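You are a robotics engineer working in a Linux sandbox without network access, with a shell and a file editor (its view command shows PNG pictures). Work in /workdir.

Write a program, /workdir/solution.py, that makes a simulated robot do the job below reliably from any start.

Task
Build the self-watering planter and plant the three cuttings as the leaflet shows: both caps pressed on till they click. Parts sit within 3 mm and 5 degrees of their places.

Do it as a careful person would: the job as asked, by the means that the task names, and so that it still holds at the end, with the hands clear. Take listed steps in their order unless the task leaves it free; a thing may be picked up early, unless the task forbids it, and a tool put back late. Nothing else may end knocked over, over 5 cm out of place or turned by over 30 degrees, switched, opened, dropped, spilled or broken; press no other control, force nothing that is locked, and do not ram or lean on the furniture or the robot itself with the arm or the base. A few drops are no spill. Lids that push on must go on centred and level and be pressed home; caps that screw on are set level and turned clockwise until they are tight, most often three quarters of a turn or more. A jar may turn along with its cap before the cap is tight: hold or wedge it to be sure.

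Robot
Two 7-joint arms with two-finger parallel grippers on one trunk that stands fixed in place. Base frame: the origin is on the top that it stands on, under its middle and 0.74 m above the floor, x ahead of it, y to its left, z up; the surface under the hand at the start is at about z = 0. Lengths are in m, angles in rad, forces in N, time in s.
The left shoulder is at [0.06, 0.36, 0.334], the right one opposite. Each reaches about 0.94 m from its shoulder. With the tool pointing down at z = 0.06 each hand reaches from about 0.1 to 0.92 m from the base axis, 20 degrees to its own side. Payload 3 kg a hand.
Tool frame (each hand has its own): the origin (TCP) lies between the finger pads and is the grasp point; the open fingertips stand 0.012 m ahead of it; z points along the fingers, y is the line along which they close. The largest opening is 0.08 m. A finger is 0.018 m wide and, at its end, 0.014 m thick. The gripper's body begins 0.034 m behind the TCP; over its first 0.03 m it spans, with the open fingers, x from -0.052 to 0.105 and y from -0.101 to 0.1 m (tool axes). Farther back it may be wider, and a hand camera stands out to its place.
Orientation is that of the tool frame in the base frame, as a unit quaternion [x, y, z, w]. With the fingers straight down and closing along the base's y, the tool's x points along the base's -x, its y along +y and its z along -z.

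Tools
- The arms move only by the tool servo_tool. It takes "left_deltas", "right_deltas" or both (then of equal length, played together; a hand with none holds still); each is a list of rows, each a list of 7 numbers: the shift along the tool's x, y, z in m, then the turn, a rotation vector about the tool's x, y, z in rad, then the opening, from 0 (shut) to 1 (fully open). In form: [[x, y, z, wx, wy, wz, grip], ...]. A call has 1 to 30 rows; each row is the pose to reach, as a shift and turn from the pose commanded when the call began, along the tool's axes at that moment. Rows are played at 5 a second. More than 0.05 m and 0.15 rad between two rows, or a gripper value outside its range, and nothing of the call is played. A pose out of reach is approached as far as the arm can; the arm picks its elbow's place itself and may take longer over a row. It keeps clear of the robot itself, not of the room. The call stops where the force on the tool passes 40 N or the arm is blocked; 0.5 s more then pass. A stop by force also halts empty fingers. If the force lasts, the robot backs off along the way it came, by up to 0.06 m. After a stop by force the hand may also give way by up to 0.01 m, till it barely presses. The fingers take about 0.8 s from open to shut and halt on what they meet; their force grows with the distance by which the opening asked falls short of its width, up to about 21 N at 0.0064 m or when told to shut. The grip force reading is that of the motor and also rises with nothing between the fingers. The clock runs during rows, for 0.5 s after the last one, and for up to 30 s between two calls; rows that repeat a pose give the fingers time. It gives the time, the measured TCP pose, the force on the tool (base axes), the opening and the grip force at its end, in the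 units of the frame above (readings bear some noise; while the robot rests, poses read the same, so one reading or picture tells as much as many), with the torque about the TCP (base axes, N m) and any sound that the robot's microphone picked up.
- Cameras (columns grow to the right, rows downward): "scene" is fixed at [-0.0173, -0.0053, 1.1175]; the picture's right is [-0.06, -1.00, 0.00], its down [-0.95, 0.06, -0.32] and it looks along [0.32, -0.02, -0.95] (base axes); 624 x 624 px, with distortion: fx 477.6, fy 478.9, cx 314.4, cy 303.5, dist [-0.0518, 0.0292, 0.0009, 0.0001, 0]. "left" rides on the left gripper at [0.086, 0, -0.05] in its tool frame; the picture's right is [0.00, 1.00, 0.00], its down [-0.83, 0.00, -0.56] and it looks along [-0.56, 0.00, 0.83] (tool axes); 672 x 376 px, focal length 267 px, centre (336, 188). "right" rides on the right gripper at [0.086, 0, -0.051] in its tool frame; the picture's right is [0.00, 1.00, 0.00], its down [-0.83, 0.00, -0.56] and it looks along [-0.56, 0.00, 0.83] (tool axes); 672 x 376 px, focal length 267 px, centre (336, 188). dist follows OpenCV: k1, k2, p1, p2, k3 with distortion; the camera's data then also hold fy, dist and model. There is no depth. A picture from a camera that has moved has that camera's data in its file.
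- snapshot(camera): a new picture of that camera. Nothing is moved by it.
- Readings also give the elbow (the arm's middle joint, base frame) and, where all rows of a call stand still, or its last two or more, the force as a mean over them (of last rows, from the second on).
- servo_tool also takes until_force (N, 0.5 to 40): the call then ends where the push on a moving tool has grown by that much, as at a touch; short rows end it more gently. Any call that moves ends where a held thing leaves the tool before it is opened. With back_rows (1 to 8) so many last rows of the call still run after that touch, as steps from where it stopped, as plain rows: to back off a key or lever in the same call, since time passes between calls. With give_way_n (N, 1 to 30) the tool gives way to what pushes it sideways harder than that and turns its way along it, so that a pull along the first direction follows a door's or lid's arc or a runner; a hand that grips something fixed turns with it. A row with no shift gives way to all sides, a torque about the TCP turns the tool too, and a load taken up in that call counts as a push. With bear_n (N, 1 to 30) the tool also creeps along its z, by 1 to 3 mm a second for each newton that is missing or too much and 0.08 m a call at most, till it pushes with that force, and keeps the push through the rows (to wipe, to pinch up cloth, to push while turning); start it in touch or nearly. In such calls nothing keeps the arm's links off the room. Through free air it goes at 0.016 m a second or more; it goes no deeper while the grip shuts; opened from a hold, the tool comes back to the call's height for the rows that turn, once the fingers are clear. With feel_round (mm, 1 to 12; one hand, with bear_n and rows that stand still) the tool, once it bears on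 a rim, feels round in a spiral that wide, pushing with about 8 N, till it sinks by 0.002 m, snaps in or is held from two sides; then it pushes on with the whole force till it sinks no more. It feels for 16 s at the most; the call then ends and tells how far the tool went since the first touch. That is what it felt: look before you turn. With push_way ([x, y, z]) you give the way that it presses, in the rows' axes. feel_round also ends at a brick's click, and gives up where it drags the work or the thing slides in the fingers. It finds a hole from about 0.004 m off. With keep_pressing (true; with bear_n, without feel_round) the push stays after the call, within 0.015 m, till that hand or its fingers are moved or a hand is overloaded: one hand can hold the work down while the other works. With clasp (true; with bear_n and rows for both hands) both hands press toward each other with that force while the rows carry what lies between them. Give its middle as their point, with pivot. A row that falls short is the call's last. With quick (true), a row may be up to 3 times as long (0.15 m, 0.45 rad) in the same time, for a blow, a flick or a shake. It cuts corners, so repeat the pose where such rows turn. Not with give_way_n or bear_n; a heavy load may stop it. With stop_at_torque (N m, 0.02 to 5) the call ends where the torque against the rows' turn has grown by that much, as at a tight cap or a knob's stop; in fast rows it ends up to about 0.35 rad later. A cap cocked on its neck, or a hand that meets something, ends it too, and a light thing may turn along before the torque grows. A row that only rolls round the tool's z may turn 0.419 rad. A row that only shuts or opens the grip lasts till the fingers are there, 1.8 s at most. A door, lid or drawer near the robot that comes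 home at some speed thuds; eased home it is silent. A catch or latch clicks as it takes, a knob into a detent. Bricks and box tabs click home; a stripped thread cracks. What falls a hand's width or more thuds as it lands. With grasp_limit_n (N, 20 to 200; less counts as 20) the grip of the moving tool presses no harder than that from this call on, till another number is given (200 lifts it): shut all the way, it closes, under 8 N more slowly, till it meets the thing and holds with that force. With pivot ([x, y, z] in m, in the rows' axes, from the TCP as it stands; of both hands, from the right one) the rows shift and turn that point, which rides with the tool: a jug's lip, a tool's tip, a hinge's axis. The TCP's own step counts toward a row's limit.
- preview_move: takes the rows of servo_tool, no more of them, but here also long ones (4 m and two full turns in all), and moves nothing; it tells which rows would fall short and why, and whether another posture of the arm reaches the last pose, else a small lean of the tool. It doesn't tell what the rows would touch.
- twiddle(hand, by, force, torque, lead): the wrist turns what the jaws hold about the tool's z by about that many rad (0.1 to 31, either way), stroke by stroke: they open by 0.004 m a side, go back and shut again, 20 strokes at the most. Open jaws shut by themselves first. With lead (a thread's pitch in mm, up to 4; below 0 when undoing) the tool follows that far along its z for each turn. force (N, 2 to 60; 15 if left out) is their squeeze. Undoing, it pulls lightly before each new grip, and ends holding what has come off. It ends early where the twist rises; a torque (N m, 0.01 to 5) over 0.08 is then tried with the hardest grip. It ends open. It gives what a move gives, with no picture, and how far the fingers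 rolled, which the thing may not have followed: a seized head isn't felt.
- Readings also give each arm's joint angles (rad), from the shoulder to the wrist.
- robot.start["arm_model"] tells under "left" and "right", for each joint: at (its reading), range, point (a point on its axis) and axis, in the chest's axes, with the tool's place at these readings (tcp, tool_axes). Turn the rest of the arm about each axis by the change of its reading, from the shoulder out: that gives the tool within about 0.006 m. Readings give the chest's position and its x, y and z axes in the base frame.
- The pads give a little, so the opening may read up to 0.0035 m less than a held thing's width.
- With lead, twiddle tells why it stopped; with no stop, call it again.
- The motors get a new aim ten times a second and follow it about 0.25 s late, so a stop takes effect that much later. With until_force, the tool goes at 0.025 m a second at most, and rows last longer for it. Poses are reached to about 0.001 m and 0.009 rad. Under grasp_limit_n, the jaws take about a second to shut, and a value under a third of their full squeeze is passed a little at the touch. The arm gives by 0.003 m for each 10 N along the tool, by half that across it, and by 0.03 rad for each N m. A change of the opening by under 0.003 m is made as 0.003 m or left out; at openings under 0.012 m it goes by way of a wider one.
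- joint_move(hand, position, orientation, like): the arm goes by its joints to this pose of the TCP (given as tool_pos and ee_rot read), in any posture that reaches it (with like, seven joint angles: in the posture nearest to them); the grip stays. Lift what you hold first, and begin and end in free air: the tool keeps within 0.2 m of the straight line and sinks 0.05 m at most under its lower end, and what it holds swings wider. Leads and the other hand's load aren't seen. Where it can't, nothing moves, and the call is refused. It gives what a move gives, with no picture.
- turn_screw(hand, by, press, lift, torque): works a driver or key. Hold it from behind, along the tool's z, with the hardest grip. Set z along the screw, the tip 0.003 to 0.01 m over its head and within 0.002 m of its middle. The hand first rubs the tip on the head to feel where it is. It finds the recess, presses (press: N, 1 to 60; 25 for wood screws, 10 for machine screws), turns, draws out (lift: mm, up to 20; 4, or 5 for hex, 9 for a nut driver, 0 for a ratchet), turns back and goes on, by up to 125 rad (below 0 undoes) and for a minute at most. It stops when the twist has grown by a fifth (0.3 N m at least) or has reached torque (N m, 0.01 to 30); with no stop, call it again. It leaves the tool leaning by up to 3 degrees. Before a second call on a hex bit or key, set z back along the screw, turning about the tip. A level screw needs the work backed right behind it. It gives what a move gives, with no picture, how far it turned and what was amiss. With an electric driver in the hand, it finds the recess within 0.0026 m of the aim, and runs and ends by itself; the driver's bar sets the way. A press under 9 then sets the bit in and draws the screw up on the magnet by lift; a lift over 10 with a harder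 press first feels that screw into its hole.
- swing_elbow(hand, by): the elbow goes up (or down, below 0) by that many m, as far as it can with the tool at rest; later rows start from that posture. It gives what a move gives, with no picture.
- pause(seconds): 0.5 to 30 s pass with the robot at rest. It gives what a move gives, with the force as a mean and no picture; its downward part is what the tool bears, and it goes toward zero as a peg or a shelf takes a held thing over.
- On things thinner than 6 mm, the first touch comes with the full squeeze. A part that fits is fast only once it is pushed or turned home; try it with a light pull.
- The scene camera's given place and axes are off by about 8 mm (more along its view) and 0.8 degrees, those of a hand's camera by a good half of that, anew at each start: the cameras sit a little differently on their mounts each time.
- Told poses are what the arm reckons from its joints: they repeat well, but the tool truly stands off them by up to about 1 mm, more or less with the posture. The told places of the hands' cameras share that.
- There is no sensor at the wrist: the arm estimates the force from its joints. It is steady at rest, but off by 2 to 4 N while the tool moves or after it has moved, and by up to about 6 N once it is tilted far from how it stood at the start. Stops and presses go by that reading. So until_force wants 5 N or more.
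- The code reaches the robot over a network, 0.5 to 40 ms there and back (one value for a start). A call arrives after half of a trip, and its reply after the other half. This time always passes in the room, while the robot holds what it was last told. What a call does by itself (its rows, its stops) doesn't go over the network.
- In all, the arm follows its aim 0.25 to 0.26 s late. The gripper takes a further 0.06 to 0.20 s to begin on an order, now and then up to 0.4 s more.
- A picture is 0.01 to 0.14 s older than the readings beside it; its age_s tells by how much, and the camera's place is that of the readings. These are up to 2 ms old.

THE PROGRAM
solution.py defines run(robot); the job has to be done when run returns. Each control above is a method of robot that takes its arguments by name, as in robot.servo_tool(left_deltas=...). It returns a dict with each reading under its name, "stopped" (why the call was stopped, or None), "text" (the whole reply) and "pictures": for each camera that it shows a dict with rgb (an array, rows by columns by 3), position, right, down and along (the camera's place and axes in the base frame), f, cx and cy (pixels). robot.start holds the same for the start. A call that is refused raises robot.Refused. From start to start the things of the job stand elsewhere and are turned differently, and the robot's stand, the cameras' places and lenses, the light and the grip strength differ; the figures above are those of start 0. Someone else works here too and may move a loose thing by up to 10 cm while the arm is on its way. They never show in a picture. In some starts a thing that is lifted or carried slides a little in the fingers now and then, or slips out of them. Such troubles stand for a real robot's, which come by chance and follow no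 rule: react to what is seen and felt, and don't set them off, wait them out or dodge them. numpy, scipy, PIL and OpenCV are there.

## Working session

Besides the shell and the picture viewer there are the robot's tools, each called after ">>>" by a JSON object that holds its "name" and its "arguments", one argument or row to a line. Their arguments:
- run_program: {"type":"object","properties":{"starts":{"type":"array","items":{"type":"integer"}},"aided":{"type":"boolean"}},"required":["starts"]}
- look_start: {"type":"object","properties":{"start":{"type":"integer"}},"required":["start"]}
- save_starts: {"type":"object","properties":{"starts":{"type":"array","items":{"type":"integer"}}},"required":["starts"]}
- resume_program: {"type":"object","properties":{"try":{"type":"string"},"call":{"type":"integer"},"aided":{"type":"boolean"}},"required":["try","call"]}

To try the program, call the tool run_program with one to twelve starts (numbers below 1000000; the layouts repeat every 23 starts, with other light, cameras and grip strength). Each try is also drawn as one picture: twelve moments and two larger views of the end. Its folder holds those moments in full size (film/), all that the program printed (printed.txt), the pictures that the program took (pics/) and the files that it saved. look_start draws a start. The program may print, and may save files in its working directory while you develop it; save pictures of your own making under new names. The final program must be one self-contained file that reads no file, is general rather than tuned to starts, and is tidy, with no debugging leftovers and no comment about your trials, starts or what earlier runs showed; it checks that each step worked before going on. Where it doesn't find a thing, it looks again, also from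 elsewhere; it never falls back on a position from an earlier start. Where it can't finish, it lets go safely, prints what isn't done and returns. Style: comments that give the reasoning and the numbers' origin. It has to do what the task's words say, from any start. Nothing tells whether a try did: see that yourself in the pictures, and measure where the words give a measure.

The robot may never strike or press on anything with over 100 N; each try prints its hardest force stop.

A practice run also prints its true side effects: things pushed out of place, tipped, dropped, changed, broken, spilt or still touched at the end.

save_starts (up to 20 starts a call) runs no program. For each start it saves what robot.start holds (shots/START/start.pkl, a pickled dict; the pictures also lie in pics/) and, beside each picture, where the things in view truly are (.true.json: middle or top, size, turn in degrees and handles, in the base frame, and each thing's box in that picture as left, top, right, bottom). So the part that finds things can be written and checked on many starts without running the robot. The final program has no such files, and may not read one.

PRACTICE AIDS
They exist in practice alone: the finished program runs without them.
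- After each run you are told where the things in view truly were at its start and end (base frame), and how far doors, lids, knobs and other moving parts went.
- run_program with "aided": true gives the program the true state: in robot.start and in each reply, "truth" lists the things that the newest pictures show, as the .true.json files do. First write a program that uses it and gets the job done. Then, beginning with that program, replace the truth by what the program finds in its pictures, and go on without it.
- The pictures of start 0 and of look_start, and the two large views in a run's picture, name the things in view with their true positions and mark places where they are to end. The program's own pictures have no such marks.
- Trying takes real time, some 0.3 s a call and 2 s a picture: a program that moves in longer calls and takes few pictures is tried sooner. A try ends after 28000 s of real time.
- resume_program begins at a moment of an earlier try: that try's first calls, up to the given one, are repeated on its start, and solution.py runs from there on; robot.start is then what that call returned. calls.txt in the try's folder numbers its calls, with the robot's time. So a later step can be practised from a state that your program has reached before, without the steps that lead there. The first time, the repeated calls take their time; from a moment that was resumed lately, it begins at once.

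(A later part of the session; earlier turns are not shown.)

```bash
cd /workdir; cat src/a_head.py; cat src/b_shapes.py
```

```text
"""Builds the self-watering planter of the leaflet with two arms and their hand cameras.

The hands first photograph the whole table, calibrate their cameras on the trough and find
every part. Then the parts go in one by one, in the leaflet's order. Each is measured again from
close by, gripped, measured in the fingers, fed into its place with a force stop, and looked at
once it is released. A part that lies on its side, or that cannot be taken the way it has to go
in, is first stood on a free spot of the table.

Lengths are in m and angles in rad, except where a number is multiplied by MM or DEG. A pose is a
4 x 4 matrix. The parts' measures were taken from pictures of the parts.
"""
import re
from functools import cached_property, lru_cache

import cv2
import numpy as np
from scipy.ndimage import gaussian_filter1d, map_coordinates
from scipy.spatial import ConvexHull, cKDTree
from scipy.spatial.distance import cdist
from scipy.spatial.transform import Rotation

MM = 0.001
DEG = np.pi / 180
UP = np.array([0.0, 0.0, 1.0])


class Trouble(Exception):
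    """A step did not go as planned. The caller looks again and tries anew."""


class Slip(Trouble):
    """The held thing has left the fingers."""


# ----------------------------------------------------------------------------- poses

def pose_of(position=(0, 0, 0), rotation=None):
    pose = np.eye(4)
    pose[:3, 3] = position
    if rotation is not None:
        pose[:3, :3] = rotation
    return pose


def turn(x=0.0, y=0.0, z=0.0):
    """The pose that turns by this rotation vector."""
    return pose_of(rotation=cv2.Rodrigues(np.array([x, y, z], float))[0])


def turns_about(axis, angles):
    """The poses that turn by these angles about x (0), y (1) or z (2)."""
    poses = np.tile(np.eye(4), (len(angles), 1, 1))
    i, j = (axis + 1) % 3, (axis + 2) % 3
    poses[:, i, i] = poses[:, j, j] = np.cos(angles)
    poses[:, j, i], poses[:, i, j] = np.sin(angles), -np.sin(angles)
    return poses


def moved(pose, by):
    """The pose (or poses) shifted along the base axes."""
    pose = pose.copy()
    pose[..., :3, 3] += by
    return pose


def placed(pose, points):
    return np.asarray(points) @ pose[:3, :3].T + pose[:3, 3]


def inverse(pose):
    back = np.zeros_like(pose)
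    back[..., :3, :3] = pose[..., :3, :3].swapaxes(-1, -2)
    back[..., :3, 3:] = -back[..., :3, :3] @ pose[..., :3, 3:]
    back[..., 3, 3] = 1
    return back


def rotation_vector(rotation):
    return Rotation.from_matrix(rotation).as_rotvec()


def unit(vector):
    vector = np.asarray(vector, float)
    return vector / np.maximum(np.linalg.norm(vector, axis=-1, keepdims=True), 1e-12)


def yaw_of(pose):
    return np.arctan2(pose[1, 0], pose[0, 0])


def tilt_of(pose):
    return np.arccos(np.clip(pose[2, 2], -1, 1))


def wrapped(angle):
    return (angle + np.pi) % (2 * np.pi) - np.pi


def between(a, b, share):
    """The pose that lies this share of the way from a to b."""
    twist = rotation_vector(a[:3, :3].T @ b[:3, :3])
    return moved(a @ turn(*(twist * share)), (b[:3, 3] - a[:3, 3]) * share)


def tool_pose(position, yaw=0.0, pitch=0.0):
    """Fingers down, the camera toward -x; then pitched about the line along which the fingers
    close (above 0 the camera rises over the TCP), and turned about the vertical."""
    return pose_of(position) @ turn(z=yaw) @ turn(y=pitch + np.pi)


# ----------------------------------------------------------------------------- the things' shapes

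def ring(radius, middle, count=40):
    angles = np.arange(count) * 2 * np.pi / count
    return np.c_[radius * np.cos(angles), radius * np.sin(angles), np.zeros(count)] + middle


class Piece:
    """A convex piece of a thing, given by its corners in mm."""

    def __init__(self, corners, colour=None):
        self.corners = np.asarray(corners, float) * MM
        self.colour = colour
        self.middle = self.corners.mean(0)
        self.extent = np.linalg.norm(self.corners - self.middle, axis=1).max()
        hull = ConvexHull(self.corners)
        self.faces = np.unique(hull.equations.round(5), axis=0)
        # Points over the surface, about 6 mm apart, for keeping clear of it.
        skin = []
        for triangle in self.corners[hull.simplices]:
            count = int(np.linalg.norm(triangle - triangle[[1, 2, 0]], axis=1).max() / 0.005) + 1
            i, j = np.triu_indices(count + 1)
            skin.append(np.c_[i, j - i, count - j] / count @ triangle)
        skin = np.vstack([self.corners, *skin])
        self.skin = skin[np.unique((skin / 0.006).round(), axis=0, return_index=True)[1]]

    def heights(self, points):
        """How far the points lie over each face."""
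        return points @ self.faces[:, :3].T + self.faces[:, 3]

    def span(self, start, ends):
        """Where the lines from start (0) through ends (1) enter and leave the piece. A line
        that misses it leaves before it enters."""
        rates = (ends - start) @ self.faces[:, :3].T
        meets = -self.heights(start) / np.where(np.abs(rates) < 1e-12, 1e-12, rates)
        return (np.where(rates < 0, meets, -np.inf).max(1),
                np.where(rates >= 0, meets, np.inf).min(1))


def lathed(*profile, at=(0, 0), colour=None):
    """A round piece from its (height, radius) pairs."""
    return Piece(np.vstack([ring(radius, [*at, height]) for height, radius in profile]), colour)


def block(xs, ys, zs):
    return Piece([[x, y, z] for x in xs for y in ys for z in zs])


def rod(start, end, radius):
    way = unit(np.subtract(end, start))
    across = np.array([[way[2], 0, -way[0]], [0, 1, 0], way])     # rods lie in the x-z plane
    section = ring(radius, [0, 0, 0], 20) @ across
    return Piece(np.vstack([section + start, section + end]))


def leaf(stalk, tip):
    """A heart-shaped leaf: at each share of its length, its half width and how its edges rise."""
    stalk, tip = np.array(stalk, float), np.array(tip, float)
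    aside = unit(np.cross(UP, tip - stalk))
    blade = [stalk + share * (tip - stalk) + side * width * aside + rise * UP for side in (-1, 1)
             for share, width, rise in ((0.03, 8, 0.5), (0.15, 13.6, 1.5), (0.33, 14.5, 2.5), (0.6, 10.5, 3))]
    return Piece([stalk, tip, *blade], "leaf")


def circle_mark(middle, radius, brighter):
    """A sharp round edge on a level face: its points, outward directions, and on which side it
    is brighter (1 inside, -1 outside, 0 unknown)."""
    count = int(np.clip(3 * radius, 20, 48))
    return ring(radius, middle, count) * MM, ring(1, [0, 0, 0], count), np.full(count, brighter)


def line_mark(start, end, outward, count):
    return np.linspace(start, end, count) * MM, np.tile(outward, (count, 1)), np.ones(count)


class Grip:
    """A place to hold a thing by: a rod of this width through a point (mm). The pads' middles may
    lie up to leeway (mm, back and forth) along the rod from there. They close across the rod from
    any side or, where it is flat, along closing. On their way they may have to pass a wider spot.
    Second-best grips have a cost."""

    def __init__(self, point, width, leeway, along=UP, closing=None, passing=0, cost=0.0):
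        self.point, self.width, self.leeway = np.array(point) * MM, width * MM, np.array(leeway) * MM
        self.openings = max(width, passing) * MM + np.array([0.014, 0.009])     # to take, to let go
        self.flat, self.cost = closing is not None, cost
        across = closing if self.flat else (0, 1, 0)
        self.frame = pose_of(self.point, np.array([np.cross(across, along), across, along]).T)

    def holds(self, side, lean, along, across):
        """The thing's poses in the tool frame, and their costs, for numbers from 0 to 1: from
        which side the pads close, how the fingers lean about that line, and how far off the best
        spot the pads lie. They are 18 mm square, with their middles 2 mm ahead of the TCP."""
        side = 2 * np.pi * (np.floor(2 * side) / 2 if self.flat else side)
        lean, along, across = 2 * np.pi * lean, 2 * along - 1, 2 * across - 1
        brink = 0.007 * (np.abs(np.cos(lean)) + np.abs(np.sin(lean)))       # 2 mm inside their edge
        shifts = np.c_[brink * across, 0 * across, np.abs(along) * self.leeway[(along > 0).astype(int)]]
        pads = turns_about(2, side) @ moved(turns_about(1, lean), shifts)
        off = 0.6 * along ** 2 + across ** 2
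        return inverse(self.frame @ pads @ pose_of([0, 0, -0.002])), self.cost + 0.7 * off + 0.6 * off ** 2


def end_grip(length):
    """A short round thing that lies can be taken by its two ends."""
    return Grip((0, 0, length / 2), length, (-4, 4), along=(1, 0, 0), closing=UP, cost=1)


class Shape:
    """A kind of thing. Its frame has z up and its origin under its middle as it stands.

    grips lists the best first. turns counts the ways that it may be turned about z in its place;
    0 for any way. A thing that is not outlined is measured by its marks alone. solid picks the
    points (mm) of its surface by which it is looked for.
    """

    def __init__(self, name, colour, pieces, marks=(), grips=(), turns=0, outlined=True, solid=None):
        self.name, self.colour, self.pieces = name, colour, pieces
        self.marks = [np.concatenate(column) for column in zip(*marks)]
        self.grips, self.turns = grips, turns
        self.body = [piece for piece in pieces if piece.colour != "leaf"]
        self.outlined = pieces if outlined else []
        self.corners = np.vstack([piece.corners for piece in self.body])
        self.skin = np.vstack([piece.skin for piece in pieces])
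        self.height = self.corners[:, 2].max()
        self.radius = np.linalg.norm(self.corners[:, :2], axis=1).max()
        self.middle = np.array([0, 0, self.height / 2])
        # A part stands safely on the table if it is at least a sixth as wide as it is tall.
        self.stands = bool(grips) and np.ptp(self.corners[:, :2], axis=0).min() > self.height / 6
        self.extent = np.linalg.norm(self.skin - self.middle, axis=1).max()
        self.large = self.extent > 0.15
        # Probes lie a little inside it, where pictures from any side show its colour. The halo
        # lies a little outside, where they should not.
        skin = np.vstack([piece.skin for piece in self.body])
        outward = np.vstack([piece.faces[piece.heights(piece.skin).argmax(1), :3] for piece in self.body])
        some = np.random.default_rng(0).permutation(np.flatnonzero(solid(skin / MM) if solid else skin[:, 2] > -1))
        count = int(np.clip(2000 * self.extent, 60, 200))
        self.probes = (skin - 0.0015 * outward)[some[:count]]
        if self.large:      # from above, all pictures show its colour over it and under it too
            some = some[np.abs(outward[some, 2]) < 0.9]
        halo, hull = (skin + 0.006 * outward)[some[:8 * count]], ConvexHull(self.corners).equations
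        self.halo = halo[(halo @ hull[:, :3].T + hull[:, 3]).max(1) > 0.004][:count]


PICK_LIFT = 0.045       # straight up out of the board's deepest hole (25 mm), with room to spare


class Thing:
    def __init__(self, shape, pose):
        self.shape, self.pose = shape, pose
        self.held = False
        self.fitted = False     # sits in its place in the planter
        self.lift = PICK_LIFT   # how far straight up it has to be lifted from where it is
        self.sure = True        # its pose is known well enough to plan a grip

    @property
    def middle(self):
        return placed(self.pose, self.shape.middle)

    @property
    def bottom(self):
        return placed(self.pose, self.shape.corners)[:, 2].min()

    @property
    def standing(self):
        return bool(tilt_of(self.pose) < 0.3)

    def set_down(self, spot, upright):
        """Its pose when set down on the spot, by the least turn: upright, or else on its side."""
        tilt = tilt_of(self.pose)
        wanted = 0 if upright else tilt if abs(tilt - np.pi / 2) < 0.3 else np.pi / 2
        hinge = unit(np.cross(UP, self.pose[:3, 2]) + [1e-6, 0, 0])
        pose = turn(*hinge * (wanted - tilt)) @ moved(self.pose, -self.middle)
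        return moved(pose, spot - placed(pose, self.shape.corners)[:, 2].min() * UP)


# Places in the frame of the trough or the deck (mm): x runs toward the end with the gauge.
POT_PLACES = [(-115, -8), (-25, -8), (65, -8)]
GAUGE_PLACE = (140, -28)
FILLER_PLACE = (140, 28)
ARCH_PLACES = [(-105, 46), (35, 46)]
ARCH_SOCKETS = [(x + leg, y) for x, y in ARCH_PLACES for leg in (-45, 45)]

TROUGH = Shape("trough", "grey", [
    block((-175, 175), (-57, 57), (0, 5)),
    block((-180, 180), (-62.5, -57), (0, 60)), block((-180, 180), (57, 62.5), (0, 60)),
    block((-180, -174.5), (-57, 57), (0, 60)), block((174.5, 180), (-57, 57), (0, 60)),
    *[lathed((0, 11), (20, 11), at=place) for place in POT_PLACES]], marks=[
    *[circle_mark((*place, 20), 11.2, 1) for place in POT_PLACES],
    *[circle_mark((*place, 20), 6.4, -1) for place in POT_PLACES],
    circle_mark((*GAUGE_PLACE, 18), 17.2, 1), circle_mark((*GAUGE_PLACE, 18), 11.6, -1)], outlined=False)

DECK_TOP = 12       # over the lower edge of the lip that drops into the trough
DECK = Shape("deck", "white", [
    block((-180, 180), (-62.5, 62.5), (8, DECK_TOP)), block((-173, 173), (-56, 56), (0, 8)),
    block((16, 24), (-33, 17), (DECK_TOP, 36)),
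    lathed((DECK_TOP, 10.5), (25, 10.5), at=FILLER_PLACE),
    *[lathed((DECK_TOP, 8), (32, 8), at=place) for place in ARCH_SOCKETS]], marks=[
    *[line_mark((-176, side * 62.5, DECK_TOP), (176, side * 62.5, DECK_TOP), (0, side, 0), 60)
      for side in (-1, 1)],
    *[line_mark((side * 180, -59, DECK_TOP), (side * 180, 59, DECK_TOP), (side, 0, 0), 24)
      for side in (-1, 1)],
    *[circle_mark((*place, DECK_TOP), 24, -1) for place in POT_PLACES],
    circle_mark((*GAUGE_PLACE, DECK_TOP), 11.5, -1), circle_mark((*FILLER_PLACE, 25), 6.5, -1),
    *[circle_mark((*place, 32), 4.3, -1) for place in ARCH_SOCKETS]],
    grips=[Grip((20, -3, 27), 8, (-2, 6), closing=(1, 0, 0))], turns=1, outlined=False,
    solid=lambda points: cdist(points[:, :2], [*POT_PLACES, GAUGE_PLACE]).min(1) > 27)

WICK = Shape("wick", "cream", [lathed((0, 5), (1, 6), (35, 6), (36, 5))],
             marks=[circle_mark((0, 0, 36), 5.2, 0)],
             grips=[Grip((0, 0, 29), 12, (-11, 10)), end_grip(36)])
FILLER_CAP = Shape("filler cap", "blue", [lathed((0, 16), (18, 16), (19.4, 15.4), (20, 14))],
                   grips=[Grip((0, 0, 14), 32, (-4, 7)), end_grip(20)])
POT = Shape("pot", "clay", [lathed((0, 20), (26, 23.5)), lathed((26, 28), (40, 28))],
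            marks=[circle_mark((0, 0, 40), 24.5, -1)],
            grips=[Grip((0, 0, 38), 56, (-5, 5))])
# The tube is held just under its collar, where the pads lie on it over their whole height.
TUBE = Shape("gauge tube", "green", [lathed((0, 10), (1, 11), (95, 11)), lathed((82, 14), (86, 14))],
             marks=[circle_mark((0, 0, 95), 8, -1)],
             grips=[Grip((0, 0, 70), 22, (-20, 1), passing=28), Grip((0, 0, 86), 28, (-2, 3), cost=0.7)])
FLOAT = Shape("gauge float", "red", [
    lathed((0, 5), (2, 7), (30, 7), (35, 2.6)), lathed((35, 2.6), (83, 2.6)),
    lathed((83, 2.6), (87, 6), (102, 6), (105, 4))],
    grips=[Grip((0, 0, 103), 12, (-8, 3)), Grip((0, 0, 20), 14, (-6, 6), cost=1)])
GAUGE_CAP = Shape("gauge cap", "clear", [lathed((0, 15), (34, 15), (36, 14.5), (37.5, 13), (38, 11))],
                  grips=[Grip((0, 0, 23), 30, (-8, 10)), end_grip(38)])
ARCH_LINE = [(-45, 0, 0), *[(-45 * np.cos(a), 0, 126 + 45 * np.sin(a))
                            for a in np.linspace(0, np.pi, 11)], (45, 0, 0)]
ARCH = Shape("cane arch", "cane", [rod(a, b, 4) for a, b in zip(ARCH_LINE, ARCH_LINE[1:])], grips=[
    Grip((0, 0, 170), 8, (-2, 2), along=(1, 0, 0), closing=(0, 1, 0)),
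    *[Grip((x, 0, 110), 8, (-30, 10), cost=1) for x in (-45, 45)]], turns=2)
CUTTING = Shape("cutting", "brown", [
    lathed((0, 15), (2, 16), (34, 19)), lathed((34, 5.8), (119, 5.8), (120, 5)),
    leaf((6.5, 3, 47), (37.5, 4, 71.5)), leaf((-5.5, -4.5, 62), (-35.5, -11.3, 87.5))],
    grips=[Grip((0, 0, 110), 12, (-8, 9))], turns=1)

# The board has recesses, 15 mm deep, for wicks, float, tube and cuttings, and four sockets.
BOARD_TOP = 20
RECESSES = [(-90, -95, 6.5), (-45, -95, 6.5), (0, -95, 6.5), (45, -95, 7.5), (95, -95, 11.5),
            (-85, -10, 17.7), (0, -10, 17.7), (85, -10, 17.7)]
BOARD = Shape("parts board", "wood", [
    block((-125, 125), (-115, 115), (0, BOARD_TOP)),
    *[lathed((BOARD_TOP, 7.5), (30, 7.5), at=(x, 85)) for x in (-107.5, -17.5, 17.5, 107.5)]],
    marks=[circle_mark((x, y, BOARD_TOP), radius, -1) for x, y, radius in RECESSES])
LEAFLET = Shape("leaflet", "print", [Piece([[x, y, z] for x in (-210, 210) for y, z in (
    (-96, 0), (96, 0), (54, 265), (60, 262))])], solid=lambda points: (points[:, 1] < 40) & (points[:, 2] < 5))
```

```bash
cd /workdir; cat src/c_arm.py
```

```text
# ----------------------------------------------------------------------------- the arms

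FULL_OPENING = 0.08
FINGERTIP = 0.012           # ahead of the TCP
CAMERA_LEAN = 34.3 * DEG    # at this pitch of the tool its camera looks straight down
ROW_SHIFT, ROW_TURN, ROWS_PER_CALL = 0.048, 0.14, 30    # just inside servo_tool's limits


def hand_boxes(opening):
    """The hand as boxes in the tool frame (lows, highs): two fingertips, two finger roots, the
    body, the block on its back, the camera, its stalk and the handle on the wrist."""
    half = opening / 2 / MM
    boxes = np.array([
        [-9, half, -7, 9, half + 14, 12], [-9, -half - 14, -7, 9, -half, 12],
        [-11, half + 8, -34, 11, half + 26, -7], [-11, -half - 26, -34, 11, -half - 8, -7],
        [-20, -101, -112, 20, 101, -34], [-52, -17, -82, -20, 17, -44],
        [73, -16, -83, 108, 16, -47], [20, -6, -98, 76, 6, -68],
        [-80, -80, -158, 0, 0, -110]]) * MM
    return boxes[:, :3], boxes[:, 3:]


def camera_pose(picture):
    """A camera's frame has x to the right, y down and z along its view."""
    axes = np.array([picture["right"], picture["down"], picture["along"]]).T
    return pose_of(picture["position"], Rotation.from_matrix(axes).as_matrix())


class Arm:
    """One arm: a model of its joints, and moves of its tool to poses in the base frame."""

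    # Radii of the balls that link_balls sets along the arm: shoulder (2), upper arm (2),
    # elbow (2), forearm (6), wrist (4).
    BALLS = np.array([65, 65, 60, 60, 60, 60, 60, 60, 45, 45, 50, 50, 55, 50, 50, 46]) * MM

    def __init__(self, robot, side):
        self.robot, self.side = robot, side
        model = robot.start["arm_model"][side]
        chest = pose_of(robot.start["chest position"], np.array(robot.start["chest axes"]).T)
        self.reference = np.array(model["at"])
        self.limits = np.array(model["range"])
        self.points = placed(chest, model["point"])
        self.axes = unit(np.array(model["axis"]) @ chest[:3, :3].T)
        self.crosses = np.cross(np.eye(3)[None], self.axes[:, None, :])
        self.tool = chest @ pose_of(model["tcp"], Rotation.from_matrix(
            np.array(model["tool_axes"]).T).as_matrix())
        self.base = np.array([*self.points[0, :2], 0.0])
        self.snapped = False            # a cap has been heard to snap
        self.read(robot.start)
        self.aim = self.pose            # the pose last commanded: rows count from it
        self.opening = FULL_OPENING     # the opening last asked for
        self.mounts = []
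        self.note_mount(robot.start["pictures"][side])
        self.camera_error = np.eye(4)   # from the camera's told pose to its true one
        self.gains = np.ones(3, np.float32)     # even out the camera's brightness and colour cast
        self.hold = np.eye(4)           # the held thing's pose in the tool frame

    # -- model

    def forward(self, joints):
        """Tool poses, and the joints' points and axes, for rows of joint angles."""
        joints = np.atleast_2d(joints)
        rotation = np.tile(np.eye(3), (len(joints), 1, 1))
        shift = np.zeros((len(joints), 3))
        points, axes = [], []
        for j, cross in enumerate(self.crosses):
            points.append(rotation @ self.points[j] + shift)
            axes.append(rotation @ self.axes[j])
            angle = (joints[:, j] - self.reference[j])[:, None, None]
            rotation = rotation @ (np.eye(3) + np.sin(angle) * cross
                                   + (1 - np.cos(angle)) * (cross @ cross))
            shift = points[-1] - rotation @ self.points[j]
        poses = np.tile(np.eye(4), (len(joints), 1, 1))
        poses[:, :3, :3], poses[:, :3, 3] = rotation, shift
        return poses @ self.tool, np.stack(points, 1), np.stack(axes, 1)

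    def solve(self, poses, seeds, rounds=12):
        """Joint angles near the seeds that reach the poses, by damped least squares, and whether
        they do. The third joint, which swings the elbow out, stays as seeded."""
        poses = poses.reshape(-1, 4, 4)
        joints = np.array(np.broadcast_to(seeds, (len(poses), 7)), float)
        for _ in range(rounds):
            now, points, axes = self.forward(joints)
            twist = rotation_vector(poses[:, :3, :3] @ now[:, :3, :3].transpose(0, 2, 1))
            error = np.hstack([poses[:, :3, 3] - now[:, :3, 3], 0.3 * twist])
            slope = np.concatenate([np.cross(axes, now[:, None, :3, 3] - points), 0.3 * axes], 2)
            slope[:, 2] = 0
            normal = slope.transpose(0, 2, 1) @ slope + 1e-4 * np.eye(6)
            step = (slope @ np.linalg.solve(normal, error[..., None]))[..., 0]
            joints += step * 0.6 / np.maximum(np.abs(step).max(1, keepdims=True), 0.6)
            joints[:, :6] = joints[:, :6].clip(self.limits[:6, 0], self.limits[:6, 1])
        return joints, np.linalg.norm(error, axis=1) < 0.001

    def posture(self, poses, swing=0.0):
        """Elbow-up joint angles for the poses, the third joint at swing, and whether they reach."""
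        poses = poses.reshape(-1, 4, 4)
        wrist = poses[:, :3, 3] - 0.2 * poses[:, :3, 2] - self.base
        sign = np.sign(self.axes[0, 2])     # the two arms count their turns in opposite senses
        bearing = np.arctan2(wrist[:, 1], wrist[:, 0])
        seeds = np.tile([0, 0, 0, 2.2, 0, 1.3, 0], (len(poses), 1))
        seeds[:, 0], seeds[:, 2] = sign * bearing - swing, swing
        seeds[:, 6] = sign * (bearing - np.arctan2(-poses[:, 0, 1], poses[:, 1, 1]))
        joints, reached = self.solve(poses, seeds, rounds=20)
        middle = self.limits[6].mean()
        joints[:, 6] = middle + wrapped(joints[:, 6] - middle)
        return joints, reached

    def slack(self, joints):
        """How far each joint is from the nearer end of its range."""
        return np.minimum(joints - self.limits[:, 0], self.limits[:, 1] - joints)

    def link_balls(self, joints):
        """Tool poses, and the middles of the balls (see BALLS) that stand for the links."""
        poses, points, axes = self.forward(joints)
        shoulder, upper, elbow, wrist = (points[:, j] for j in (1, 2, 3, 4))
        along = axes[:, 4] * np.sign(np.sum(axes[:, 4] * (wrist - elbow), 1, keepdims=True))
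        return poses, np.stack([
            shoulder + 0.07 * axes[:, 1], shoulder - 0.07 * axes[:, 1],
            0.6 * shoulder + 0.4 * upper, 0.3 * shoulder + 0.7 * upper,
            elbow + 0.055 * axes[:, 3], elbow - 0.055 * axes[:, 3],
            wrist - 0.31 * along, wrist - 0.22 * along,
            wrist - 0.11 * along + 0.07 * axes[:, 5], wrist - 0.11 * along - 0.07 * axes[:, 5],
            wrist + 0.075 * axes[:, 5], wrist - 0.075 * axes[:, 5],
            wrist, *[poses[:, :3, 3] - back * poses[:, :3, 2] for back in (0.247, 0.197, 0.152)],
        ], 1)

    # -- moves

    def read(self, reply):
        rotation = Rotation.from_quat(reply[f"{self.side}_ee_rot"]).as_matrix()
        self.pose = pose_of(reply[f"{self.side}_tool_pos"], rotation)
        self.joints = np.array(reply[f"{self.side}_joint angles"])
        self.force = np.array(reply[f"{self.side}_force"])
        self.width = reply[f"{self.side}_gripper_width"]
        self.snapped |= bool(re.search(r"heard:.*(snap|click)", reply["text"]))
        self.reply = reply

    def note_mount(self, picture):
        """The camera's told pose in the tool frame, as a mean that evens out the readings' noise."""
        self.mounts.append(inverse(self.pose) @ camera_pose(picture))
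        mean = np.mean(self.mounts[:12], 0)
        self.mount = pose_of(mean[:3, 3], Rotation.from_matrix(mean[:3, :3]).as_matrix())

    def rows(self, poses):
        back = inverse(self.aim)
        steps = [back @ pose for pose in poses]
        grip = self.opening / FULL_OPENING
        return {f"{self.side}_deltas": [
            [*s[:3, 3].tolist(), *rotation_vector(s[:3, :3]).tolist(), grip] for s in steps]}

    def play(self, poses, **options):
        """One call of servo_tool. Returns why it ended early, or None."""
        self.read(self.robot.servo_tool(**self.rows(poses), **options))
        stopped = self.reply["stopped"]
        if not stopped and "out of reach" in self.reply["text"]:
            stopped = "out of reach"
        strayed = np.linalg.norm(self.pose[:3, 3] - poses[-1][:3, 3]) > 0.004
        self.aim = self.pose if stopped or strayed or "bear_n" in options else poses[-1]
        if stopped and "left the tool" in stopped:
            raise Slip(f"a part slipped out of the {self.side} hand")
        return stopped

    def follow(self, poses, pace=1.0, **options):
        """Through the poses, at this share of the top speed, easing in and out so that what is
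        held does not turn in the pads. Returns why it ended early, or None."""
        knots = [self.aim, *poses]
        lengths = [max(np.linalg.norm(b[:3, 3] - a[:3, 3]) / ROW_SHIFT,
                       np.linalg.norm(rotation_vector(a[:3, :3].T @ b[:3, :3])) / ROW_TURN, 1e-9)
                   for a, b in zip(knots, knots[1:])]
        marks = np.r_[0, np.cumsum(lengths)] / pace
        # Long ways are cut into equal calls, each with half-speed first and last rows, and one
        # more in which the arm comes to rest.
        calls = int(np.ceil(marks[-1] / (ROWS_PER_CALL - 2)))
        for call in range(calls):
            steps = np.r_[0.5, np.ones(int(np.ceil(marks[-1] / calls)) - 1), 0.5, 0]
            shares = (call + np.cumsum(steps) / steps.sum()) / calls
            places = np.interp(shares * marks[-1], marks, np.arange(len(knots)))
            whole = np.minimum(places.astype(int), len(knots) - 2)
            stopped = self.play([between(knots[k], knots[k + 1], place - k)
                                 for k, place in zip(whole, places)], **options)
            if stopped:
                return stopped
        return None

    def move(self, *poses, pace=1.0, **options):
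        """As follow, for ways that should be free: any early end is trouble."""
        stopped = self.follow(poses, pace, **options)
        if stopped:
            raise Trouble(f"the {self.side} hand was stopped: {stopped}")

    def take_posture(self, joints):
        """Keeps the tool's pose and brings the arm into this posture. False if it cannot."""
        try:
            self.read(self.robot.joint_move(
                hand=self.side, position=self.aim[:3, 3].tolist(), like=joints.tolist(),
                orientation=Rotation.from_matrix(self.aim[:3, :3]).as_quat().tolist()))
        except self.robot.Refused:
            return False
        self.aim = self.pose
        return not self.reply["stopped"]

    def set_opening(self, opening, **options):
        """The fingers take up to 0.6 s to begin and 0.8 s for their whole way: 7 rows."""
        self.opening = float(np.clip(opening, 0, FULL_OPENING))
        self.play([self.aim] * 7, **options)
```

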